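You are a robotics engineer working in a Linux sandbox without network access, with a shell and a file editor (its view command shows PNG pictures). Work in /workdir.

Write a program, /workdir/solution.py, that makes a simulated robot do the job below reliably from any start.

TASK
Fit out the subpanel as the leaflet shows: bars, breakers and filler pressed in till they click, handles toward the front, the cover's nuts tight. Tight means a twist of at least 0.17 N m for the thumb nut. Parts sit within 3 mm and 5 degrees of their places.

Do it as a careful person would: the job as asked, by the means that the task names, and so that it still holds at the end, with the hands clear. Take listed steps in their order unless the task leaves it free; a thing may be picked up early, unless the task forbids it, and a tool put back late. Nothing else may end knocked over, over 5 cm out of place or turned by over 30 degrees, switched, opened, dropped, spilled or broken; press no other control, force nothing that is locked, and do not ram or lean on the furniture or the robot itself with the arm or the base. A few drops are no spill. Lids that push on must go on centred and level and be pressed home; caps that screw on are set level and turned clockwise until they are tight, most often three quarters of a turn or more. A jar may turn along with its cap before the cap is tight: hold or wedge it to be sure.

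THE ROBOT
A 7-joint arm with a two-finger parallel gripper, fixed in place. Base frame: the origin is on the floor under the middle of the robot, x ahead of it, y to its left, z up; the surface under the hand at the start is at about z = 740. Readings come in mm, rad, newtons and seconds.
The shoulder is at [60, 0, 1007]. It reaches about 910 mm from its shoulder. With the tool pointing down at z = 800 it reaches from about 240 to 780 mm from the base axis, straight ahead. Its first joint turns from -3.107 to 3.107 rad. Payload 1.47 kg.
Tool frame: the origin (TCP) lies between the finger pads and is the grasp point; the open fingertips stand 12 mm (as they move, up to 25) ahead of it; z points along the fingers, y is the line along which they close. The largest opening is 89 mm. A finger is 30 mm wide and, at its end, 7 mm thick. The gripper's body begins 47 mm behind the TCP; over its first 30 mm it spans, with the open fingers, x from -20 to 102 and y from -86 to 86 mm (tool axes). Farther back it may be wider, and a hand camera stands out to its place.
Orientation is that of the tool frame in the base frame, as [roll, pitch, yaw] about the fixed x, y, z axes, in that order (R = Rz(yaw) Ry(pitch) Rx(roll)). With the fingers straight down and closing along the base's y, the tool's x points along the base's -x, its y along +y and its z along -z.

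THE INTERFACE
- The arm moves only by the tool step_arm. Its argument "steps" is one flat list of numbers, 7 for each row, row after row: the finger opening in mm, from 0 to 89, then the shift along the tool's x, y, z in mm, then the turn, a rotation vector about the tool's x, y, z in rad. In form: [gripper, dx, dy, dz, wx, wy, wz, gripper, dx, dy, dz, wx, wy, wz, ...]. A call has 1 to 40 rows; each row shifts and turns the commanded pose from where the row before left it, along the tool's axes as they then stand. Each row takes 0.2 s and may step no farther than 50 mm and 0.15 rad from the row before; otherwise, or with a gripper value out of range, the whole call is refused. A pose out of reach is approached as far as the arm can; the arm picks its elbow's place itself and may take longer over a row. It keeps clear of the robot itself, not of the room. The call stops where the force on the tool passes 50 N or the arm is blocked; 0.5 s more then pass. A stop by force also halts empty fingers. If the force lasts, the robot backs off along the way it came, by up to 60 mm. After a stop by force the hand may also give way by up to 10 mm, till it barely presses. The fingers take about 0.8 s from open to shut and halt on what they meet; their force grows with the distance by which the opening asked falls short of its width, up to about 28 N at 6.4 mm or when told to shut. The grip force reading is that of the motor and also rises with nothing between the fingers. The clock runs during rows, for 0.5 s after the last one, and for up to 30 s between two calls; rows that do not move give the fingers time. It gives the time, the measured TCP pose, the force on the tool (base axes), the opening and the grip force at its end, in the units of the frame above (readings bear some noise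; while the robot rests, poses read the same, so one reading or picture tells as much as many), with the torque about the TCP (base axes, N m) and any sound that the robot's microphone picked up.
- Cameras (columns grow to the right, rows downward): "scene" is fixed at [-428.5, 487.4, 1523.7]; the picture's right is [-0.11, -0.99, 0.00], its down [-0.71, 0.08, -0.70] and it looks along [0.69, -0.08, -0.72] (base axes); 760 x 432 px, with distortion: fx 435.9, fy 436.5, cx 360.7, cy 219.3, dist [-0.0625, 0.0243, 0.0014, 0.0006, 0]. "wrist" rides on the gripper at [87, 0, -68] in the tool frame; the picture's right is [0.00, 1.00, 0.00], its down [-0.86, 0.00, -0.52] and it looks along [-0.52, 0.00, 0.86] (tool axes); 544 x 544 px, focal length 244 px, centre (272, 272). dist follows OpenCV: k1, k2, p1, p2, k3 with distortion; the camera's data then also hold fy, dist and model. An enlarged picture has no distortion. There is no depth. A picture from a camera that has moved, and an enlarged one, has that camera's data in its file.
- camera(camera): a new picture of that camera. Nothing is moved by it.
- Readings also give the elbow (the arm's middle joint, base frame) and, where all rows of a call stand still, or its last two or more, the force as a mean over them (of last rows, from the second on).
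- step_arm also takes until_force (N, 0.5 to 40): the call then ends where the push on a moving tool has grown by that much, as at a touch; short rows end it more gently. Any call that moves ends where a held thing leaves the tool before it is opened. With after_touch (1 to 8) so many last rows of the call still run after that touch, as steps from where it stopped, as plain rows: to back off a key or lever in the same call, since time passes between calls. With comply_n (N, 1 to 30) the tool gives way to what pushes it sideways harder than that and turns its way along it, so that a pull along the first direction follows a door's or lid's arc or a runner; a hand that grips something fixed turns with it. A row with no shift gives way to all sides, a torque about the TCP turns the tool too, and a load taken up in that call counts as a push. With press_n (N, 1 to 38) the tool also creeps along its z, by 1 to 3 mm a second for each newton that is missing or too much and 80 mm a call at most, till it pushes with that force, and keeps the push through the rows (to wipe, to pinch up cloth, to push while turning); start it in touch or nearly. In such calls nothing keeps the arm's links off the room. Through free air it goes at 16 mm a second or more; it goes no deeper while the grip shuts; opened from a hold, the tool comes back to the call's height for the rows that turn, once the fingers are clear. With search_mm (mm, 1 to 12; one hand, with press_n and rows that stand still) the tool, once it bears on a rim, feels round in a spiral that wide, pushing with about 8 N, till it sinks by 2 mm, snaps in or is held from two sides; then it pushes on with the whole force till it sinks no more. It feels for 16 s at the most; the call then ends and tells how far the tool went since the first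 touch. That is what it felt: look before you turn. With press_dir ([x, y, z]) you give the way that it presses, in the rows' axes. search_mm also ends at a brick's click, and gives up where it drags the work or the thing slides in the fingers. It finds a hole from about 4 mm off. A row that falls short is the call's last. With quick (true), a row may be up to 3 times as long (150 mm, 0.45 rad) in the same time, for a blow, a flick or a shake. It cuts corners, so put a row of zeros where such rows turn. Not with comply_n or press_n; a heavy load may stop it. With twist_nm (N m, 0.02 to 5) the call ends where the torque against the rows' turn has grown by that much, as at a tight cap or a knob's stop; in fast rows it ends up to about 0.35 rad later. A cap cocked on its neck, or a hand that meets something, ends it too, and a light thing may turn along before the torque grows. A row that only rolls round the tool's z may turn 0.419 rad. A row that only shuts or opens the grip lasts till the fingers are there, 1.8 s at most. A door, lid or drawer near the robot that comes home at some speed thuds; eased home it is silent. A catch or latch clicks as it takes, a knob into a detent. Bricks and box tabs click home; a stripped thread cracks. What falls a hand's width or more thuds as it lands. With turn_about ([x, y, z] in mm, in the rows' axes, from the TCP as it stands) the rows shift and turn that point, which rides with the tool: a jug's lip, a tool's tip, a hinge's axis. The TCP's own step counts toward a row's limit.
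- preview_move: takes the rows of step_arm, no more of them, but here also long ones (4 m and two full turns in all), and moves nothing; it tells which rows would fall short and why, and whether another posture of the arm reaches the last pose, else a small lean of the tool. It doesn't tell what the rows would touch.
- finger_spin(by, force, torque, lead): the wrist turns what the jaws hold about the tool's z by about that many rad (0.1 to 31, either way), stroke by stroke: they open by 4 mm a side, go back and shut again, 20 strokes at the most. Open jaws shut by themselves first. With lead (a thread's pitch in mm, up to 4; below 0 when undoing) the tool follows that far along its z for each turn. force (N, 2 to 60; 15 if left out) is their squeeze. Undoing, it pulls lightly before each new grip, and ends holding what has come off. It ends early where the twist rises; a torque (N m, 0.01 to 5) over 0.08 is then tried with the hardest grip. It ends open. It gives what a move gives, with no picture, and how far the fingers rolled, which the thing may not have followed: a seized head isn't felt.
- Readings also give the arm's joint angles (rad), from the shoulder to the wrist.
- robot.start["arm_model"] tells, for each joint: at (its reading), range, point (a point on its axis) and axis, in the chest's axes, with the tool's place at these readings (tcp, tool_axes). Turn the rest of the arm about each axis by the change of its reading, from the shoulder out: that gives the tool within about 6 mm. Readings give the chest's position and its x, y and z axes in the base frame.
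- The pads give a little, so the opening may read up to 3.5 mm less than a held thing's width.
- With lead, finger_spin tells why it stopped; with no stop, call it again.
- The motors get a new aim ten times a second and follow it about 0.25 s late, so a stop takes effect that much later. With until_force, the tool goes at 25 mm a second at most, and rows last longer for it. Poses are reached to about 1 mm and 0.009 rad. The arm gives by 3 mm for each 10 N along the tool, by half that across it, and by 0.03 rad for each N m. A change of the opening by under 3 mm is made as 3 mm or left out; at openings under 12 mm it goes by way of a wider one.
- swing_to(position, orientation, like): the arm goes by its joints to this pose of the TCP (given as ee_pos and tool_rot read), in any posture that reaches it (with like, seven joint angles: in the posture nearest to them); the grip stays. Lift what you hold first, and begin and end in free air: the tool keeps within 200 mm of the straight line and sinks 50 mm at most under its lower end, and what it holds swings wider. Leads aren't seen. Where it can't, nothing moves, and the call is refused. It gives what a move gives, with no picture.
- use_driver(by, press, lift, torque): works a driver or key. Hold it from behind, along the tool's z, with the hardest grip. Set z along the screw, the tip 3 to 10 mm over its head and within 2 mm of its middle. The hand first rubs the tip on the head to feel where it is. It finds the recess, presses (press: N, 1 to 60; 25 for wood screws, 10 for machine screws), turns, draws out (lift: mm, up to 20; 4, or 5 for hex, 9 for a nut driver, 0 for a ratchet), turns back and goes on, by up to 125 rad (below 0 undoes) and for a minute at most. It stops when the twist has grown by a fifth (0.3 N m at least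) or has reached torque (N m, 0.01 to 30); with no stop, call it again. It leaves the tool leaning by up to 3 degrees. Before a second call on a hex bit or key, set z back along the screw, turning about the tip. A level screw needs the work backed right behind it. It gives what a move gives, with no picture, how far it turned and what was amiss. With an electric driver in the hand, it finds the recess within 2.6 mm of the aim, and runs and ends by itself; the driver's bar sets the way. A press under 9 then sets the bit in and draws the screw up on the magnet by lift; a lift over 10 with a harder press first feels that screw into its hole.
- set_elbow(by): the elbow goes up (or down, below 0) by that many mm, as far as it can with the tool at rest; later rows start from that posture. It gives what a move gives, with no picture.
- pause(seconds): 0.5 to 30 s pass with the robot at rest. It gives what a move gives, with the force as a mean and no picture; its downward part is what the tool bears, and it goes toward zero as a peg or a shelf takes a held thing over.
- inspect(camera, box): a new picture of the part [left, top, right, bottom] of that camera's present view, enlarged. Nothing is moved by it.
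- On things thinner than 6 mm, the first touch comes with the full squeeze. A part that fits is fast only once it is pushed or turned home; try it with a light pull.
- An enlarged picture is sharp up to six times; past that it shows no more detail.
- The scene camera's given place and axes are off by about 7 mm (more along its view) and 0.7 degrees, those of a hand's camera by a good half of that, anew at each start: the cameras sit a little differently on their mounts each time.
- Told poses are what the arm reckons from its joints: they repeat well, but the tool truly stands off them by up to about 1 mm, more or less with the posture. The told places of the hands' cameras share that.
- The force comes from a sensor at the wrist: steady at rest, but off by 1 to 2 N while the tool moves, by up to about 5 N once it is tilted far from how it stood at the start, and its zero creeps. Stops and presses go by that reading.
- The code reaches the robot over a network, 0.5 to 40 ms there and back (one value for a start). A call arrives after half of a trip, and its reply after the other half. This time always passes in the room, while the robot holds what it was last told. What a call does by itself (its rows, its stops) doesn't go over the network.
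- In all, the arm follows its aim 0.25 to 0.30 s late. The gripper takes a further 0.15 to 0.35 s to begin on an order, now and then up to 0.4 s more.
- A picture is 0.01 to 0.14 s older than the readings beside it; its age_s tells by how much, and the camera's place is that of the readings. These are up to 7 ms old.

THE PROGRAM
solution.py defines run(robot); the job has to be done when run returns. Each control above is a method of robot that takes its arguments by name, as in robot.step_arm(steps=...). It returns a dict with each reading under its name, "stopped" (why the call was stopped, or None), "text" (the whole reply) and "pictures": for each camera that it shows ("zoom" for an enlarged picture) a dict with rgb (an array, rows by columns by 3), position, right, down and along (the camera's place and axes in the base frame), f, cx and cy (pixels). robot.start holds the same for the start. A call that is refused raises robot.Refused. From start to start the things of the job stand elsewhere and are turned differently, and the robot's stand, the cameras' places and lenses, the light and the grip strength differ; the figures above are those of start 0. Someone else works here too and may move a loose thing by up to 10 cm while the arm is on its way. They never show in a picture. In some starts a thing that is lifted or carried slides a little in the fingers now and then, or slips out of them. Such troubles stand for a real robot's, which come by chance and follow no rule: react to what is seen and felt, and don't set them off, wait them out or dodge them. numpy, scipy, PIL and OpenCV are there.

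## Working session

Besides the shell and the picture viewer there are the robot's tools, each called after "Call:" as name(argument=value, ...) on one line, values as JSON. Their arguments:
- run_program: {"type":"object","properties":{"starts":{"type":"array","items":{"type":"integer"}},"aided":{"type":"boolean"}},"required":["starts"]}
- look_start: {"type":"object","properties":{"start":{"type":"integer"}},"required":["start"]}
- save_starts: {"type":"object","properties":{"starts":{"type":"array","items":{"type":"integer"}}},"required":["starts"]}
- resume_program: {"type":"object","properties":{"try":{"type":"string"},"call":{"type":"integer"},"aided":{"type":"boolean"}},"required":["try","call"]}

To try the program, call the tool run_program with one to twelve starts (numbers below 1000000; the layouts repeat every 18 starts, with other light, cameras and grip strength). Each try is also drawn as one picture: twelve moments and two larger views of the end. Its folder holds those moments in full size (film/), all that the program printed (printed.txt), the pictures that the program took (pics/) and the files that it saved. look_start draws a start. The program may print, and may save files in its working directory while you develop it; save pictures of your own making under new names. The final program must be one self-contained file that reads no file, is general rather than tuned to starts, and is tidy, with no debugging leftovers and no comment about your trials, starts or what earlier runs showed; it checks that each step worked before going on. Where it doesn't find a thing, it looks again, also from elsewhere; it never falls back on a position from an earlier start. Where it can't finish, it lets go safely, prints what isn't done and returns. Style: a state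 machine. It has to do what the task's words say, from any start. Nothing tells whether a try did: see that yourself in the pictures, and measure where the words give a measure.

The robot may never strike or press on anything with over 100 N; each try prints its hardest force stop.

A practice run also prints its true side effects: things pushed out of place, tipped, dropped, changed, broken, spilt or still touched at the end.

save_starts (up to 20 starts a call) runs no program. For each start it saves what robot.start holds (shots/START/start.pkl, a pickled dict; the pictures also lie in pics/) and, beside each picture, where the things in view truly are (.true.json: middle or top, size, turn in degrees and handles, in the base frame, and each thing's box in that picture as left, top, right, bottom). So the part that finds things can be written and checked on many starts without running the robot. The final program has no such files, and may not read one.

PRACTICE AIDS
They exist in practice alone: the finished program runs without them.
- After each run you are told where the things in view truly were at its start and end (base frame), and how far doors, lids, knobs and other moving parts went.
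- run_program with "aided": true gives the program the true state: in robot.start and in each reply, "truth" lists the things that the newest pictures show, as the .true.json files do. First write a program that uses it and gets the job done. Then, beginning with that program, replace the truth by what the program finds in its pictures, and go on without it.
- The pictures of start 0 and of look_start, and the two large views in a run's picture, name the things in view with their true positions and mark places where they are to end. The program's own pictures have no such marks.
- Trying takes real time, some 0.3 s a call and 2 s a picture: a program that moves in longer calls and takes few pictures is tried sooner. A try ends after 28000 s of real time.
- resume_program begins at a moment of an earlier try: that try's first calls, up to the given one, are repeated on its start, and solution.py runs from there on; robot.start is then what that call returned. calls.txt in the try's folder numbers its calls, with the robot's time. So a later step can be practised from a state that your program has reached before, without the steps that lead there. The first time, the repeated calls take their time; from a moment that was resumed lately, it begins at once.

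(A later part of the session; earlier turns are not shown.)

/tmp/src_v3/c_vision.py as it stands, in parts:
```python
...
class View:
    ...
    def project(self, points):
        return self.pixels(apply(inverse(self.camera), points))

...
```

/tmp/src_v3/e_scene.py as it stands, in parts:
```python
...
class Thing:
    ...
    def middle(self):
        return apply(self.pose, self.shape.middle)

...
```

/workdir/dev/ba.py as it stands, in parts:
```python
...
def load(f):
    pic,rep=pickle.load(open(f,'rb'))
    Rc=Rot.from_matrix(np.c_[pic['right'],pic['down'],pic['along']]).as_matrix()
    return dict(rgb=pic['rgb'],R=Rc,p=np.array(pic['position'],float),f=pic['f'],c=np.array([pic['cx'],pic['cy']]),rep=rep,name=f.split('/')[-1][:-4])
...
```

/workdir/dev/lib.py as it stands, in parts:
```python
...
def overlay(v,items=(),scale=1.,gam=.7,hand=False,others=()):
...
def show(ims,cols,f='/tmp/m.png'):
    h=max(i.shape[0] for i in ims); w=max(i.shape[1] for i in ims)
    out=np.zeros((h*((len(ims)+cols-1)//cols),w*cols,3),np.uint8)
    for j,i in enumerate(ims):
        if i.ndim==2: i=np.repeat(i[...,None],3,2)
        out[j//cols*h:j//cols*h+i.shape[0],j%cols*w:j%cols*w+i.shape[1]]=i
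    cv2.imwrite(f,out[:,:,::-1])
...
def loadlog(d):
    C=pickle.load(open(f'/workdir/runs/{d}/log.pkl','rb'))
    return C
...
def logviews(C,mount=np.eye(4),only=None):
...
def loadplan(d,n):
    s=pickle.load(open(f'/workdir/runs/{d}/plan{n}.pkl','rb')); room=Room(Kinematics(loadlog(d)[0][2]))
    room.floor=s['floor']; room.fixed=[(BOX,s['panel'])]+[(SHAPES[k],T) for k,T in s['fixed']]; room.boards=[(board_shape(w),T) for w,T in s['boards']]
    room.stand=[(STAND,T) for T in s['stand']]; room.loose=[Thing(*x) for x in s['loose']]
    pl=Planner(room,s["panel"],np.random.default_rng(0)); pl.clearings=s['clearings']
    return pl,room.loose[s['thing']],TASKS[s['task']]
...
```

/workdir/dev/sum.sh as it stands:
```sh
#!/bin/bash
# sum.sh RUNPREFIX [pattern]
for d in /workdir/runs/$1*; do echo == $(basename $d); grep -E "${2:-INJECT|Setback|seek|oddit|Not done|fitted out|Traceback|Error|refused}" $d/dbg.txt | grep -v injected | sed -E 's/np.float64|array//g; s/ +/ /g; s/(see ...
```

```bash
cd /workdir; dev/sum.sh 020 'INJECT|Setback|seek|Not done|Traceback|Done|plan ' 170
```

```text
== 020_start2
[79] plan terminal bar [ 493, -142, 5.], [-0, 1, 0.] from [ 131.78 -166.16 4.19] lean [0, 0] 18 32 False
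[111] plan terminal bar [ 490, -150, 0.], [0, 0, 1.] from [ 490.78 -150.37 5.1 ] lean [15, -59] 80 89 False
[143] plan terminal bar final from [ 492.3 -151.09 8.68] lean [0, 0] 10 28 False
[186] Done: left terminal bar
[193] plan terminal bar [ 493, -142, 5.], [-0, 1, 0.] from [-134.13 -155.59 4.15] lean [0, 0] 18 32 False
[220] plan terminal bar [ 490, -150, 0.], [0, 0, 1.] from [ 490.1 -149.45 5.02] lean [15, -59] 80 89 False
[253] plan terminal bar final from [ 492.96 -151.21 8.76] lean [0, 0] 10 28 False
[267] INJECT right terminal bar 1 [ 56. -60. 100.]
[313] seek ['terminal bar'] [0.6, [345, 329, 768.], [-0. , 1. , -0.05]
[314] plan terminal bar [ 488, -141, 5.], [0, 1, 0.] from [ 61.16 -53.25 27.47] lean [-15, -15] 18 25 False
[344] plan terminal bar [ 490, -150, 0.], [0, 0, 1.] from [ 490.34 -151.07 4.14] lean [-60, 21] 80 89 False
[372] plan terminal bar final from [ 487.24 -150.63 9.08] lean [0, 0] 10 28 False
[413] Done: right terminal bar
[420] plan double breaker final from [386.16 57.15 32.51] lean [0, 0] 42 60 False
[438] INJECT double breaker in slot 1-2 0.82 [-1. 61. 87.]
[484] seek ['double breaker'] [0.31, [303, 374, 800.], [ 0.63, 0.01, -0.77]
[485] plan double breaker [ 552, -131, 25.], [ 1, -0, -0.] from [ -0. -50.78 59.87] lean [0, -51] 74 88 False
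[518] plan double breaker [ 520, -120, 0.], [0, 0, 1.] from [ 520.75 -120.02 24.1 ] lean [15, -64] 74 88 False
[557] seek ['double breaker'] [0.53, [622, -48, 773.], [0, 0, 1.]
[557] plan double breaker final from [ 523.15 -124.09 33.5 ] lean [0, 0] 42 60 False
[602] Done: double breaker in slot 1-2
[609] plan arc fault breaker final from [218.94 -91.13 32.56] lean [0, 0] 42 60 False
[621] INJECT arc fault breaker in slot 3 0.62 [ 76. 0. 105.]
[667] seek ['arc fault breaker'] [0.35, [446, 356, 799.], [-0.59, -0.81, -0.01]
[668] plan arc fault breaker [ 520, -120, 0.], [0, 0, 1.] from [114.24 37.5 59.08] lean [4, -71] 25 39 False
[680] Setback in take: the fingers did not close on the thing as they should
[724] seek ['arc fault breaker'] [0.36, [446, 356, 800.], [-0.59, -0.81, -0.01]
[725] plan arc fault breaker [ 520, -120, 0.], [-0, 0, 1.] from [114.11 37.56 59.66] lean [20, -65] 25 39 False
[753] plan arc fault breaker final from [ 517.55 -119.29 32.81] lean [0, 0] 42 60 False
[801] Done: arc fault breaker in slot 3
[808] plan arc fault breaker final from [181.19 110.3 33.86] lean [0, 0] 42 60 False
[856] Done: arc fault breaker in slot 7
[863] plan single breaker final from [289.7 -54.36 33.82] lean [0, 0] 42 60 False
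[909] Done: single breaker in slot 4
[916] plan ground fault breaker final from [401.06 -52.92 33.64] lean [0, 0] 42 60 False
[959] Done: ground fault breaker in slot 5
[966] plan single breaker [280, 0, 0.], [0, 0, 1.] from [288.03 37.43 11.47] lean [25, -65] 74 88 False
[993] plan single breaker final from [280.35 0.59 33.49] lean [0, 0] 42 60 False
[1008] INJECT single breaker in slot 6 0.64 [126. 30. 115.]
[1054] seek ['single breaker'] [0.37, [457, 361, 798.], [-0.45, -0.89, -0. ]
[1055] plan single breaker [280, 0, 0.], [ 0, -0, 1.] from [117.86 49.2 57.95] lean [4, -71] 25 39 False
[1068] Setback in take: the fingers did not close on the thing as they should
[1112] seek ['single breaker'] [0.38, [457, 362, 799.], [-0.46, -0.89, 0. ]
[1113] plan single breaker [280, 0, 0.], [-0, -0, 1.] from [117.38 49.29 58.19] lean [22, -65] 25 39 False
[1126] Setback in take: the fingers did not close on the thing as they should
[1170] seek ['single breaker'] [0.37, [457, 362, 799.], [-0.46, -0.89, 0. ]
[1171] plan single breaker [280, 0, 0.], [-0, -0, 1.] from [117.43 49.13 58.21] lean [4, -71] 25 39 False
[1182] Setback in take: the fingers did not close on the thing as they should
[1226] seek ['single breaker'] [0.36, [457, 362, 799.], [-0.46, -0.89, -0. ]
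[1227] plan single breaker [280, 0, 0.], [0, 0, 1.] from [117.46 49.08 58.34] lean [22, -65] 25 39 False
[1239] Setback in take: the fingers did not close on the thing as they should
[1283] seek ['single breaker'] [0.36, [457, 362, 799.], [-0.46, -0.89, 0. ]
[1284] plan single breaker [280, 0, 0.], [ 0, -0, 1.] from [117.38 49.31 58.31] lean [4, -71] 25 39 False
[1292] Setback in take: the fingers did not close on the thing as they should
[1336] seek ['single breaker'] [0.37, [457, 361, 798.], [-0.46, -0.89, -0.01]
[1337] plan single breaker [280, 0, 0.], [-0, -0, 1.] from [117.65 49.04 58.15] lean [22, -65] 25 39 False
[1349] Setback in take: the fingers did not close on the thing as they should
[1393] seek ['single breaker'] [0.36, [457, 362, 799.], [-0.46, -0.89, 0. ]
[1394] plan single breaker [280, 0, 0.], [ 0, -0, 1.] from [117.33 49.32 58.42] lean [4, -70] 25 39 False
[1406] Setback in carry: the single breaker did not come up
[1449] seek ['single breaker'] [0.34, [459, 361, 797.], [-0.36, -0.93, 0. ]
[1450] plan single breaker [280, 0, 0.], [0, 0, 1.] from [118.89 50.32 56.95] lean [-5, -68] 25 39 False
[1459] Setback in take: the fingers did not close on the thing as they should
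[1503] seek ['single breaker'] [0.37, [458, 362, 797.], [-0.37, -0.93, 0. ]
[1504] plan single breaker [280, 0, 0.], [-0, 0, 1.] from [118.56 50.13 56.81] lean [19, -70] 25 39 False
[1513] Setback in take: the fingers did not close on the thing as they should
[1557] seek ['single breaker'] [0.35, [458, 362, 797.], [-0.37, -0.93, 0.01]
[1558] plan single breaker [280, 0, 0.], [ 0, -0, 1.] from [118.53 50.35 56.91] lean [19, -69] 25 39 False
[1567] Setback in take: the fingers did not close on the thing as they should
[1611] seek ['single breaker'] [0.35, [459, 361, 797.], [-0.36, -0.93, 0. ]
[1612] plan single breaker [280, 0, 0.], [0, 0, 1.] from [119.07 50.15 56.65] lean [-5, -69] 25 39 False
[1623] Setback in take: the fingers did not close on the thing as they should
[1667] seek ['single breaker'] [0.36, [459, 361, 797.], [-0.35, -0.94, 0. ]
[1668] plan single breaker [280, 0, 0.], [-0, -0, 1.] from [119.4 49.8 56.38] lean [19, -55] 25 39 False
[1681] Setback in take: the fingers did not close on the thing as they should
[1684] Not done: single breaker in slot 6, cover, left thumb nut, right thumb nut, filler in slot 8
== 020_start3
[82] plan terminal bar [-110, -180, 0.], [-0, -0, 1.] from [ -73.37 -166.5 3.62] lean [-60, 14] 80 89 False
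[109] plan terminal bar final from [-107.62 -182.68 8.53] lean [0, 0] 10 28 False
[152] Done: left terminal bar
[159] plan terminal bar [ 48, -177, 5.], [-0, 1, -0.] from [ 29.72 -157.52 3.77] lean [0, 0] 18 32 False
[187] plan terminal bar [ 40, -180, 0.], [0, 0, 1.] from [ 39.46 -180.11 3.54] lean [-55, 19] 80 89 False
[217] plan terminal bar final from [ 36.35 -182.04 8.27] lean [0, 0] 10 28 False
[231] INJECT right terminal bar 1 [ 55. -60. 86.]
[277] seek ['terminal bar'] [0.59, [410, 277, 766.], [ 0.11, -0.96, -0.28]
[278] plan terminal bar [ 515, -113, 5.], [-0, -1, 0.] from [ 43.65 -44.46 25.49] lean [0, 6] 18 32 False
[295] Setback in carry: a pose is out of reach
[349] seek ['terminal bar'] [0.55, [410, 276, 766.], [ 0.11, -0.95, -0.29]
[350] plan terminal bar [ 515, -113, 5.], [-0, -1, -0.] from [ 44.73 -44.29 25.27] lean [0, 7] 18 32 False
[362] Setback in take: the fingers did not close on the thing as they should
[406] seek ['terminal bar'] [0.57, [411, 276, 765.], [ 0.11, -0.96, -0.24]
[407] plan terminal bar [ 521, -129, 5.], [-0, -1, -0.] from [ 44.91 -44.25 24.88] lean [0, -6] 18 32 False
[414] Setback in take: the fingers did not close on the thing as they should
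[458] seek ['terminal bar'] [0.57, [411, 276, 766.], [ 0.11, -0.96, -0.27]
[459] plan terminal bar [ 521, -129, 5.], [ 0, -1, 0.] from [ 45.15 -44.22 25.4 ] lean [0, -6] 18 32 False
[471] Setback in take: the fingers did not close on the thing as they should
[515] seek ['terminal bar'] [0.54, [411, 276, 766.], [ 0.11, -0.95, -0.28]
[516] plan terminal bar [ 525, -127, 5.], [ 0, -1, -0.] from [ 45.16 -44.3 25.44] lean [19, 14] 18 32 False
[544] plan terminal bar [ 520, -120, 0.], [-0, -0, 1.] from [ 520.09 -118.82 4.01] lean [-60, 21] 80 89 False
[576] plan terminal bar final from [ 518.22 -120.84 8.95] lean [0, 0] 10 28 False
[614] Done: right terminal bar
[621] plan double breaker [ 520, -120, 0.], [0, 0, 1.] from [380.07 109.6 33.12] lean [-10, -10] 50 64 False
[648] plan double breaker final from [ 521.25 -119.36 33.4 ] lean [0, 0] 42 60 False
[697] Done: double breaker in slot 1-2
[704] plan arc fault breaker final from [191.12 -76.96 33.06] lean [0, 0] 42 60 False
[752] Done: arc fault breaker in slot 3
[759] plan arc fault breaker final from [207.04 42.7 32.95] lean [0, 0] 42 60 False
[799] Done: arc fault breaker in slot 7
[806] plan single breaker final from [288.87 -74.16 33.41] lean [0, 0] 42 60 False
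[824] INJECT single breaker in slot 4 0.64 [103. 12. 115.]
[870] seek ['single breaker'] [0.45, [527, 287, 796.], [-0.26, -0.96, 0.02]
[871] plan single breaker [ 520, -120, 0.], [-0, 0, 1.] from [119.59 45.18 55.91] lean [5, -69] 25 39 False
[883] Setback in take: the fingers did not close on the thing as they should
[927] seek ['single breaker'] [0.44, [528, 286, 796.], [-0.26, -0.96, 0.01]
[928] plan single breaker [ 520, -120, 0.], [-0, -0, 1.] from [120.47 45.56 55.63] lean [-5, -68] 25 39 False
[940] Setback in take: the fingers did not close on the thing as they should
[984] seek ['single breaker'] [0.43, [527, 286, 796.], [-0.26, -0.97, 0.01]
[985] plan single breaker [ 520, -120, 0.], [0, 0, 1.] from [120.7 45.23 55.62] lean [24, -64] 25 39 False
[998] Setback in take: the fingers did not close on the thing as they should
[1042] seek ['single breaker'] [0.44, [528, 286, 796.], [-0.25, -0.97, 0.01]
[1043] plan single breaker [ 520, -120, 0.], [0, 0, 1.] from [120.79 45.57 55.73] lean [24, -64] 25 39 False
[1053] Setback in take: the fingers did not close on the thing as they should
[1097] seek ['single breaker'] [0.43, [528, 286, 796.], [-0.24, -0.97, 0.01]
[1098] plan single breaker [ 520, -120, 0.], [-0, 0, 1.] from [121.03 45.92 55.52] lean [0, -63] 25 39 False
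[1105] Setback in take: the fingers did not close on the thing as they should
[1149] seek ['single breaker'] [0.43, [528, 286, 796.], [-0.23, -0.97, 0.01]
[1150] plan single breaker [ 520, -120, 0.], [-0, -0, 1.] from [121.22 45.62 55.8 ] lean [5, -70] 25 39 False
[1162] Setback in take: the fingers did not close on the thing as they should
[1206] seek ['single breaker'] [0.46, [528, 286, 796.], [-0.21, -0.98, 0.01]
[1207] plan single breaker [ 520, -120, 0.], [0, 0, 1.] from [121.59 45.74 55.83] lean [20, -69] 25 39 False
[1216] Setback in take: the fingers did not close on the thing as they should
[1260] seek ['single breaker'] [0.47, [528, 285, 796.], [-0.2 , -0.98, 0.01]
[1261] plan single breaker [ 520, -120, 0.], [0, 0, 1.] from [121.75 45.68 55.66] lean [20, -70] 25 39 False
[1268] Setback in take: the fingers did not close on the thing as they should
[1312] seek ['single breaker'] [0.47, [529, 286, 796.], [-0.2 , -0.98, 0.01]
[1313] plan single breaker [ 520, -120, 0.], [0, 0, 1.] from [121.76 45.95 55.49] lean [5, -70] 25 39 False
[1321] Setback in take: the fingers did not close on the thing as they should
[1365] seek ['single breaker'] [0.48, [529, 286, 796.], [-0.19, -0.98, 0.01]
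[1366] plan single breaker [ 520, -120, 0.], [-0, -0, 1.] from [122.06 46.24 55.86] lean [20, -70] 25 39 False
[1378] Setback in take: the fingers did not close on the thing as they should
[1422] seek ['single breaker'] [0.46, [529, 285, 797.], [-0.19, -0.98, 0.01]
[1423] plan single breaker [ 520, -120, 0.], [-0, 0, 1.] from [122.1 45.84 56. ] lean [5, -70] 25 39 False
[1435] Setback in take: the fingers did not close on the thing as they should
[1479] seek ['single breaker'] [0.44, [530, 286, 796.], [-0.16, -0.99, 0.01]
[1480] plan single breaker [ 520, -120, 0.], [-0, -0, 1.] from [122.57 46.57 55.54] lean [25, -64] 25 39 False
[1489] Setback in take: the fingers did not close on the thing as they should
[1492] Not done: single breaker in slot 4, ground fault breaker in slot 5, single breaker in slot 6, cover, left thumb nut, right thumb nut, filler in slot 8
== 020_start5
[82] plan terminal bar final from [ -32.46 -186.3 8.51] lean [0, 0] 10 28 False
[123] Done: left terminal bar
[130] plan terminal bar [ 332, -177, 5.], [-0, 1, -0.] from [ 89.67 -162.77 3.86] lean [0, 0] 18 32 False
[162] plan terminal bar [ 340, -180, 0.], [0, 0, 1.] from [ 340.52 -179.44 4.12] lean [-60, 21] 80 89 False
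[190] plan terminal bar final from [ 338.38 -180.53 8.54] lean [0, 0] 10 28 False
[234] Done: right terminal bar
[241] plan double breaker final from [371.12 57.75 33.15] lean [0, 0] 42 60 False
[258] INJECT double breaker in slot 1-2 0.55 [110. 94. 93.]
[310] seek ['double breaker'] [0.4, [514, 445, 764.], [ 1, -0, 0.]
[310] plan double breaker [490, -60, 0.], [-0, -0, 1.] from [ 0.76 147.69 25.05] lean [0, -70] 74 82 False
[321] Setback in take: the hand met something at the double breaker
[370] seek ['double breaker'] [0.39, [514, 444, 764.], [ 1, -0, 0.]
[370] plan double breaker [490, -60, 0.], [ 0, -0, 1.] from [ 0.87 147.59 25.05] lean [10, -60] 74 82 False
[379] Setback in take: the hand met something at the double breaker
[428] seek ['double breaker'] [0.4, [514, 445, 764.], [ 1. , -0. , 0.01]
[428] plan double breaker [490, -60, 0.], [ 0, -0, 1.] from [ 0.67 147.64 25.05] lean [0, -70] 74 82 False
[433] Setback in take: the hand met something on its way to the double breaker
[482] seek ['double breaker'] [0.37, [514, 444, 764.], [ 1, -0, 0.]
[482] plan double breaker [490, -60, 0.], [-0, -0, 1.] from [ 0.9 147.52 25.05] lean [5, -65] 74 82 False
[493] Setback in take: the hand met something at the double breaker
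[542] seek ['double breaker'] [0.39, [514, 444, 764.], [ 1, -0, 0.]
[542] plan double breaker [490, -60, 0.], [-0, 0, 1.] from [ 1.01 147.51 25.05] lean [5, -65] 74 82 False
[551] Setback in take: the hand met something at the double breaker
[600] seek ['double breaker'] [0.43, [514, 444, 764.], [ 1. , -0. , 0.01]
[600] plan double breaker [490, -60, 0.], [0, 0, 1.] from [ 0.9 147.6 25.05] lean [10, -60] 74 82 False
[641] seek ['double breaker'] [0.61, [714, -63, 773.], [-0.02, 0. , 1. ]
[641] plan double breaker final from [499.9 -71. 33.5] lean [0, 0] 42 60 False
[656] INJECT double breaker in slot 1-2 0.58 [163. 71. 91.]
[696] plan double breaker [ 520, -120, 0.], [ 0, -0, 1.] from [328.99 91.66 23.67] lean [25, -65] 74 88 False
[733] plan double breaker final from [ 520.21 -120.45 33.43] lean [0, 0] 42 60 False
[773] Done: double breaker in slot 1-2
[780] plan arc fault breaker final from [206.84 -77.11 33.02] lean [0, 0] 42 60 False
[827] Done: arc fault breaker in slot 3
[834] plan arc fault breaker final from [246.13 19.65 32.88] lean [0, 0] 42 60 False
[851] INJECT arc fault breaker in slot 7 0.84 [ 92. 29. 100.]
[897] seek ['arc fault breaker'] [0.37, [528, 291, 797.], [-0.38, -0.92, -0. ]
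[898] plan arc fault breaker [ 520, -150, 0.], [-0, -0, 1.] from [118.83 47.83 57.1 ] lean [5, -71] 25 39 False
[907] Setback in take: the fingers did not close on the thing as they should
[951] seek ['arc fault breaker'] [0.36, [528, 291, 797.], [-0.38, -0.92, -0. ]
[952] plan arc fault breaker [310, 90, 0.], [-0, -0, 1.] from [118.97 48.05 56.64] lean [18, -56] 25 39 False
[962] Setback in take: the fingers did not close on the thing as they should
[1006] seek ['arc fault breaker'] [0.38, [528, 290, 796.], [-0.38, -0.92, -0. ]
[1007] plan arc fault breaker [ 520, -150, 0.], [-0, -0, 1.] from [119.16 47.99 56.31] lean [0, -64] 25 39 False
[1016] Setback in take: the fingers did not close on the thing as they should
[1060] seek ['arc fault breaker'] [0.34, [528, 290, 796.], [-0.36, -0.93, -0.01]
[1061] plan arc fault breaker [ 520, -150, 0.], [-0, 0, 1.] from [119.14 47.47 56.03] lean [5, -71] 25 39 False
[1070] Setback in take: the fingers did not close on the thing as they should
[1114] seek ['arc fault breaker'] [0.36, [528, 290, 797.], [-0.35, -0.94, -0. ]
[1115] plan arc fault breaker [310, 90, 0.], [-0, -0, 1.] from [119.2 48.15 56.74] lean [19, -56] 25 39 False
[1127] Setback in take: the fingers did not close on the thing as they should
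[1171] seek ['arc fault breaker'] [0.34, [528, 290, 797.], [-0.34, -0.94, -0. ]
[1172] plan arc fault breaker [ 550, -150, 0.], [-0, -0, 1.] from [119.4 48.06 56.52] lean [19, -70] 25 39 False
[1181] Setback in take: the fingers did not close on the thing as they should
[1225] seek ['arc fault breaker'] [0.33, [528, 290, 797.], [-0.33, -0.94, -0. ]
[1226] plan arc fault breaker [ 550, -150, 0.], [0, 0, 1.] from [119.55 48.14 56.6 ] lean [0, -64] 25 39 False
[1238] Setback in take: the fingers did not close on the thing as they should
[1282] seek ['arc fault breaker'] [0.36, [529, 290, 796.], [-0.31, -0.95, -0. ]
[1283] plan arc fault breaker [ 520, -150, 0.], [ 0, -0, 1.] from [119.88 48.15 56.36] lean [24, -65] 25 39 False
[1292] Setback in take: the fingers did not close on the thing as they should
[1336] seek ['arc fault breaker'] [0.34, [529, 290, 797.], [-0.31, -0.95, 0. ]
[1337] plan arc fault breaker [ 520, -150, 0.], [ 0, -0, 1.] from [119.97 48.55 56.56] lean [5, -71] 25 39 False
[1347] Setback in take: the fingers did not close on the thing as they should
[1391] seek ['arc fault breaker'] [0.35, [529, 290, 796.], [-0.29, -0.96, 0. ]
[1392] plan arc fault breaker [ 550, -150, 0.], [0, 0, 1.] from [120.2 48.79 56.34] lean [19, -70] 25 39 False
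[1400] Setback in take: the fingers did not close on the thing as they should
[1444] seek ['arc fault breaker'] [0.35, [529, 290, 796.], [-0.29, -0.96, -0. ]
[1445] plan arc fault breaker [ 520, -150, 0.], [ 0, -0, 1.] from [120.34 48.94 56. ] lean [19, -70] 25 39 False
[1458] Setback in take: the fingers did not close on the thing as they should
[1502] seek ['arc fault breaker'] [0.33, [530, 290, 797.], [-0.27, -0.96, -0. ]
[1503] plan arc fault breaker [ 550, -150, 0.], [0, 0, 1.] from [120.54 49.39 56.59] lean [19, -70] 25 39 False
[1515] Setback in take: the fingers did not close on the thing as they should
[1518] Not done: arc fault breaker in slot 7, single breaker in slot 4, ground fault breaker in slot 5, single breaker in slot 6, cover, left thumb nut, right thumb nut, 
```

```bash
cd /workdir && cat dev/calls.py; python dev/calls.py 020_start3 871 886; python dev/calls.py 020_start3 928 941; cat src/b_models.py
```

```text
exec(open('/workdir/dev/lib.py').read())
C=loadlog(sys.argv[1]); a,b=int(sys.argv[2]),int(sys.argv[3])
for i in range(a,min(b+1,len(C))):
    n,kw,r=C[i]
    k={x:(np.round(y,2).tolist() if x!='steps' else (len(y)//7,y[0],np.round(np.reshape(y,(-1,7))[:,1:].sum(0),2).tolist())) for x,y in kw.items() if x not in('camera','orientation','press_dir')}
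    if n in('pause',): continue
    print(i,n,k,'->',r if isinstance(r,str) else [r.get(x) for x in ('ee_pos','wrist_force','finger_gap')+(('joint angles',) if len(sys.argv)>4 else ())]+[(r['stopped'] or '')[:90]]+[l[:160] for l in r['text'].split('\n') if l.split(':')[0] not in ('time_s','ee_pos','tool_rot','wrist_force','moment','finger_gap','finger_force','joint angles','elbow','chest position','chest axes',"joints allow a turn about the tool's z of") and not l.startswith(('stopped','mean')) and 'ee_pos' in r])
871 step_arm {'steps': (1, 89.0, [0.0, 0.0, 0.0, 0.0, 0.0, 0.0])} -> [[459.2, 387.1, 969.7], [-0.5, -0.6, -0.6], 88.9, '']
872 swing_to {'position': [548.74, 255.62, 932.43], 'like': [0.39, 0.46, 0.01, 1.52, 0.21, 1.37, -0.5]} -> [[548.7, 255.7, 932.7], [-0.2, -0.8, -0.3], 88.9, '']
874 inspect {'box': [199, 138, 346, 285]} -> [None, None, None, '']
875 step_arm {'steps': (1, 38.7, [0.0, 0.0, 0.0, 0.0, 0.0, 0.0])} -> [[548.8, 255.8, 933.0], [-0.4, -0.7, -0.6], 38.5, '']
876 step_arm {'steps': (12, 38.7, [7.44, 0.13, 88.14, 0.0, 0.0, 0.0]), 'until_force': 6} -> [[530.7, 271.7, 847.8], [-0.2, -0.4, -0.5], 38.5, '']
877 step_arm {'steps': (1, 38.7, [0.34, 0.95, -0.12, -0.0, -0.01, -0.0])} -> [[532.2, 271.1, 848.1], [-0.2, -0.5, -0.2], 38.5, '']
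878 step_arm {'steps': (1, 38.7, [-0.19, -0.42, 0.62, 0.0, 0.0, 0.0])} -> [[532.2, 271.2, 847.1], [0.3, -0.4, -0.2], 38.5, '']
879 step_arm {'steps': (1, 38.7, [-0.35, -0.62, -0.35, 0.0, 0.0, 0.0])} -> [[530.7, 271.3, 848.1], [-0.1, -0.6, -0.8], 38.5, '']
880 step_arm {'steps': (1, 38.7, [0.66, 0.77, 0.22, 0.0, 0.0, 0.0])} -> [[532.1, 271.1, 846.8], [0.0, -0.3, -0.5], 38.5, '']
881 step_arm {'steps': (1, 38.7, [-0.24, -0.69, -0.65, 0.0, 0.0, 0.0])} -> [[531.5, 272.1, 847.9], [-0.4, -0.7, -0.8], 38.5, '']
882 step_arm {'steps': (5, 38.7, [0.59, 0.67, 12.09, 0.0, 0.0, -0.0]), 'until_force': 6} -> [[529.0, 272.8, 836.2], [0.1, -0.5, -0.8], 38.5, '']
883 step_arm {'steps': (1, 0.0, [0.0, 0.0, 0.0, 0.0, 0.0, 0.0])} -> [[530.5, 271.6, 836.0], [2.1, -1.0, -1.1], 28.3, '']
884 step_arm {'steps': (2, 0.0, [0.0, 0.0, 0.0, 0.0, 0.0, 0.0])} -> [[530.5, 271.6, 836.0], [1.9, -1.0, -1.0], 28.3, '']
885 step_arm {'steps': (1, 36.3, [0.0, 0.0, 0.0, 0.0, 0.0, 0.0])} -> [[529.4, 273.4, 835.7], [-0.4, -0.1, -0.9], 36.0, '']
886 step_arm {'steps': (14, 36.3, [-9.11, 0.0, -104.43, 0.0, 0.0, 0.0]), 'until_force': 12} -> [[548.9, 252.8, 938.2], [-0.3, -0.5, -0.6], 36.0, '']
928 step_arm {'steps': (1, 89.0, [0.0, 0.0, 0.0, 0.0, 0.0, 0.0])} -> [[459.5, 387.4, 969.6], [-0.5, -0.4, -0.6], 88.5, '']
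929 swing_to {'position': [543.4, 251.42, 926.48], 'like': [0.36, 0.3, 0.01, 1.78, 0.31, 1.1, -0.56]} -> [[543.5, 251.6, 926.2], [-0.2, -0.8, -0.8], 88.5, '']
931 inspect {'box': [205, 169, 341, 305]} -> [None, None, None, '']
932 step_arm {'steps': (1, 38.7, [0.0, 0.0, 0.0, 0.0, 0.0, 0.0])} -> [[543.5, 251.6, 926.4], [-0.1, -0.8, -0.9], 38.5, '']
933 step_arm {'steps': (11, 38.7, [-8.21, -0.03, 87.47, -0.0, -0.0, 0.01]), 'until_force': 6} -> [[526.0, 268.2, 841.3], [-0.2, -0.5, -0.5], 38.5, '']
934 step_arm {'steps': (1, 38.7, [0.07, 0.72, -0.59, 0.0, -0.0, 0.0])} -> [[527.4, 267.7, 841.5], [-0.1, -0.4, -0.5], 38.5, '']
935 step_arm {'steps': (1, 38.7, [-0.61, -0.53, -0.1, 0.0, 0.0, 0.0])} -> [[526.2, 267.1, 842.2], [-0.1, -0.5, -0.5], 38.5, '']
936 step_arm {'steps': (1, 38.7, [0.6, 0.07, 0.57, 0.0, 0.0, 0.0])} -> [[526.4, 267.4, 841.0], [-0.2, -0.7, -0.6], 38.5, '']
937 step_arm {'steps': (1, 38.7, [0.36, -0.18, -0.63, 0.0, 0.0, 0.0])} -> [[527.3, 267.7, 842.2], [-0.1, -0.7, -0.9], 38.5, '']
938 step_arm {'steps': (1, 38.7, [-0.6, -0.27, 0.56, 0.0, 0.0, 0.0])} -> [[525.8, 268.1, 841.3], [-0.2, -0.6, -0.3], 38.5, '']
939 step_arm {'steps': (4, 38.7, [-0.77, 0.79, 11.36, 0.0, -0.0, 0.0]), 'until_force': 6} -> [[524.6, 269.6, 830.3], [0.2, -0.5, -0.5], 38.5, '']
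940 step_arm {'steps': (1, 0.0, [0.0, 0.0, 0.0, 0.0, 0.0, 0.0])} -> [[525.9, 268.5, 830.1], [2.0, -1.9, -1.8], 29.7, '']
941 step_arm {'steps': (2, 0.0, [0.0, 0.0, 0.0, 0.0, 0.0, 0.0])} -> [[525.8, 268.5, 830.1], [1.9, -2.0, -1.4], 29.7, '']

# ---------------------------------------------------------------- the things of the job

BENCH_Z = 740.0
SLOT_PITCH, SLOT_Y, PAN_Z, SEAT_Z = 25.4, 26.5, 21.0, 22.0
HOLDER_X, HOLDER_Y = 55.0, -60.0
STUD_X, STUD_Y, STUD_Z, RIM_Z = 124.0, -10.0, 83.0, 70.0
SHOULDER_Z, NOSE_Z, NOSE_LENGTH, BREAKER_LENGTH = 45.5, 57.8, 42.0, 74.0
HANDLE_Y, COVER_STAND, SCREW_PITCH = -36.0, 18.0, 12.0


def slot_x(number):
    return (number - 4.5) * SLOT_PITCH


def breaker_shape(poles, body, handle, button=None):
    """Origin under the middle of the foot; the handle sits toward -y."""
    half = poles * SLOT_PITCH / 2 - 0.35
    end, nose = BREAKER_LENGTH / 2, NOSE_LENGTH / 2
    grip = 5.5 if poles == 1 else 20.0
    pieces = [
        prism(both(half), [(s * y, z) for s in both(1)
                           for y, z in ((end - 1.5, 0), (end, 1.5), (end, SHOULDER_Z))], body),
        prism(both(half), [(s * y, z) for s in both(1)
                           for y, z in ((nose, SHOULDER_Z), (nose, NOSE_Z - 1.2), (nose - 1.2, NOSE_Z))], body),
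        block(both(grip - 0.3), (-14.3, -7.7), (NOSE_Z, 67.0), handle)]
    if button:
        pieces.append(block(both(5.8), (8.3, 15.9), (NOSE_Z, NOSE_Z + 1.6), button))
    xs = (np.arange(poles) - (poles - 1) / 2) * SLOT_PITCH
    marks = [Mark(circle((x, -29.5, SHOULDER_Z + 0.5), 3.7), EZ) for x in xs]
    marks += [Mark(rectangle((x - 2, x + 2), both(end - 1.5), -0.1), -EZ) for x in xs]
    marks += [Mark(circle((s * half, y, z), 2.0, s * EX, 8), s * EX, None, 0.7)
              for s in both(1) for y, z in ((-28.5, 17.7), (28.5, 38.0))]
    return Shape(pieces, marks)


def bar_shape():
    xs = (np.arange(6) - 2.5) * SCREW_PITCH
    marks = [Mark(circle((x, s * 5, 9), 2.5, s * EY, 8), s * EY, 'black', 1.5) for x in xs for s in both(1)]
    marks += [Mark(circle((x, 0, 18.4), 3.4, EZ, 8), EZ) for x in xs]
    return Shape([block(both(40), both(5), (0, 17.8), 'metal')], marks)


def nut_shape():
    head, boss = (Piece(np.vstack([circle((0, 0, z), radius, n=n) for z in zs]), paint)
                  for radius, zs, n, paint in ((12.0, (4.2, 14.3), 16, 'black'), (7.6, (0, 4.2), 12, 'metal')))
    return Shape([head, boss], [Mark(circle((0, 0, z), 3.0), s * EZ, None, 1.5) for s, z in ((1, 14.4), (-1, -0.1))])


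def filler_shape():
    return Shape([block(both(12), both(26), (5, 7.3), 'black'), block(both(11.5), both(21.5), (0, 5), 'black'),
                  block(both(3), both(14), (7.3, 19.6), 'black')], step=2.0)


def cover_shape():
    """Origin under the middle of the sheet."""
    pieces = [block(both(144), both(99), (0, 2), 'grey'),
              block(both(35), (HANDLE_Y - 4, HANDLE_Y + 4), (2, 21.5), 'black')]
    marks = [Mark(rectangle(both(102.2), (4.5, 48.4), 2), EZ),
             Mark(rectangle(both(101.8), (56, 68.7), 2), EZ, 'white'),
             Mark(rectangle(both(50), (-87.3, -57.3), 2), EZ, 'yellow')]
    marks += [Mark(circle((x, STUD_Y, 2), 3.5), EZ, None) for x in both(STUD_X)]
    return Shape(pieces, marks, step=5.0)


def box_shape():
    pieces = [block(both(155), both(109), (0, 12)), block(both(140), both(94), (12, 15)),
              block(both(107.5), (-16, 69), (15, PAN_Z), 'black'),
              block(both(107.5), (-16, -12), (PAN_Z, 35)), block(both(107.5), (65, 69), (PAN_Z, 35))]
    marks = [Mark(rectangle(both(101.6), (-31, -18.7), 15), EZ, 'white', 2.0),
             Mark(rectangle(both(137.7), both(91.9), 69.3), EZ, 'black', 0.7)]
    for s in both(1):
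        bracket = (s * 112, s * 138), (STUD_Y - 11.9, STUD_Y + 11.9)
        pieces += [block((s * 138, s * 140), both(94), (15, 69.2)),
                   block(both(140), (s * 92, s * 94), (15, 69.2)),
                   block(*bracket, (66.5, 68.4)),
                   block((s * STUD_X - 3, s * STUD_X + 3), (STUD_Y - 3, STUD_Y + 3), (68.4, STUD_Z)),
                   block((s * 11.5, s * 98.5), (HOLDER_Y - 8.7, HOLDER_Y + 8.7), (15, PAN_Z), 'black')]
        pieces += [block((s * x, s * (x + 17)), (HOLDER_Y - 8, HOLDER_Y + 8), (PAN_Z, 29)) for x in (12, 81)]
        marks.append(Mark(rectangle(*bracket, 68.4), EZ, 'light', 2.0))
    pieces += [block(slot_x(n) + np.array(both(1)), ys, (PAN_Z, 31)) for n in range(1, 9) for ys in ((-5, 7.5), (34, 55))]
    return Shape(pieces, marks, step=4.0)


def board_shape(width):
    """Room for a leaning board; origin at the left end of its bottom edge."""
    return Shape([prism((-10, width + 10), [(-4, 0), (-4, 14), (165, 275), (400, 275), (400, 0)])])


SHAPES = {
    'double breaker': breaker_shape(2, 'black', 'red'),
    'single breaker': breaker_shape(1, 'black', 'blue'),
    'arc fault breaker': breaker_shape(1, 'grey', 'black', 'green'),
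    'ground fault breaker': breaker_shape(1, 'white', 'black', 'yellow'),
    'terminal bar': bar_shape(),
    'thumb nut': nut_shape(),
    'filler plate': filler_shape(),
    'panel cover': cover_shape(),
}
BOX = box_shape()
STAND = Shape([block(both(165), both(120), (0, COVER_STAND))])

# ---------------------------------------------------------------- the hand

OPEN = 89.0
CAMERA_PITCH = 0.5435
CAMERA = shift(86.5, 0.0, -67.5) @ turn(-EY * CAMERA_PITCH) @ turn(EZ * np.pi / 2)


def tip_reach(opening):
    """How far the fingertips stand ahead of the TCP; the fingers swing on 55 mm links."""
    return float(np.sqrt(55 ** 2 - (opening / 2 - 9) ** 2) - 29.5)


@lru_cache(maxsize=None)
def finger_shape(opening):
    y, z = opening / 2, tip_reach(opening)
    pieces = []
    for s in both(1):
        pieces += [block(both(15), (s * y, s * (y + 7)), (z - 38, z)),
                   block(both(9), (s * (y + 6), s * (y + 11.5)), (z - 40, z - 7)),
                   prism(both(11), [(s * a, b) for a, b in (
                       (y + 4, z - 38), (y + 15, z - 38), (y + 34, z - 59), (y + 42, z - 76), (y + 40, z - 84),
                       (35, -95), (min(y + 3, 13), -72), (y + 3, z - 48))])]
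    return Shape(pieces)


PALM = Shape([
    Piece([(s * x, t * y, z) for s in both(1) for t in both(1)
           for x, y, z in ((19, 46, -47), (38, 52, -120), (40, 44, -150))]),
    block((-66, -25), both(22), (-130, -82)),
    Piece([(x, y, z) for y in both(24) for x, z in ((72, -72), (101, -53), (116, -80), (86, -100))]),
    Piece([(x, y, z) for y in both(8) for x, z in ((35, -128), (35, -108), (90, -95), (85, -80))]),
])
```

```bash
cd /workdir && cat > /tmp/v.py <<'E'
exec(open('/workdir/dev/lib.py').read())
d=sys.argv[1]; n=int(sys.argv[2]); k=int(sys.argv[3]) if len(sys.argv)>3 else 4
C=loadlog(d); P,M=pickle.load(open(glob.glob(f'/workdir/runs/{d}/ref*.pkl')[0],'rb'))
pl,th,task=loadplan(d,n)
idx=[i for i,c in enumerate(C) if c[0] in('inspect','camera') and i<=n][-k:]+[i for i,c in enumerate(C) if c[0] in('inspect','camera') and i>n][:1]
ims=[]
for v in logviews(C,M,idx):
    im=overlay(v,[th.solid],1.0); u=v.project(th.middle[None])[0].astype(int)
    r=int(v.f*70/np.linalg.norm(v.camera[:3,3]-th.middle))
    im=np.pad(im,((r,r),(r,r),(0,0)))[u[1]:u[1]+2*r,u[0]:u[0]+2*r]; ims.append(cv2.resize(im,(400,400),interpolation=cv2.INTER_CUBIC))
show(ims,3)
E
python /tmp/v.py 020_start3 870
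```

```text
Traceback (most recent call last):
  File "/tmp/v.py", line 4, in <module>
    pl,th,task=loadplan(d,n)
               ~~~~~~~~^^^^^
  File "<string>", line 55, in loadplan
FileNotFoundError: [Errno 2] No such file or directory: '/workdir/runs/020_start3/plan870.pkl'
```

View /tmp/m.png

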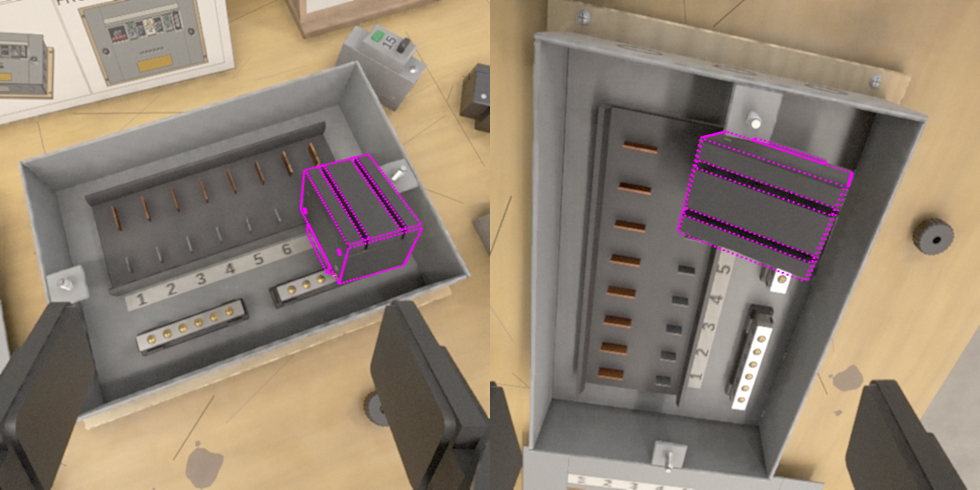

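```bash
cd /workdir && ls runs/020_start3/plan8*; python /tmp/v.py 020_start3 871
```

```text
runs/020_start3/plan806.pkl
runs/020_start3/plan82.pkl
runs/020_start3/plan871.pkl
```

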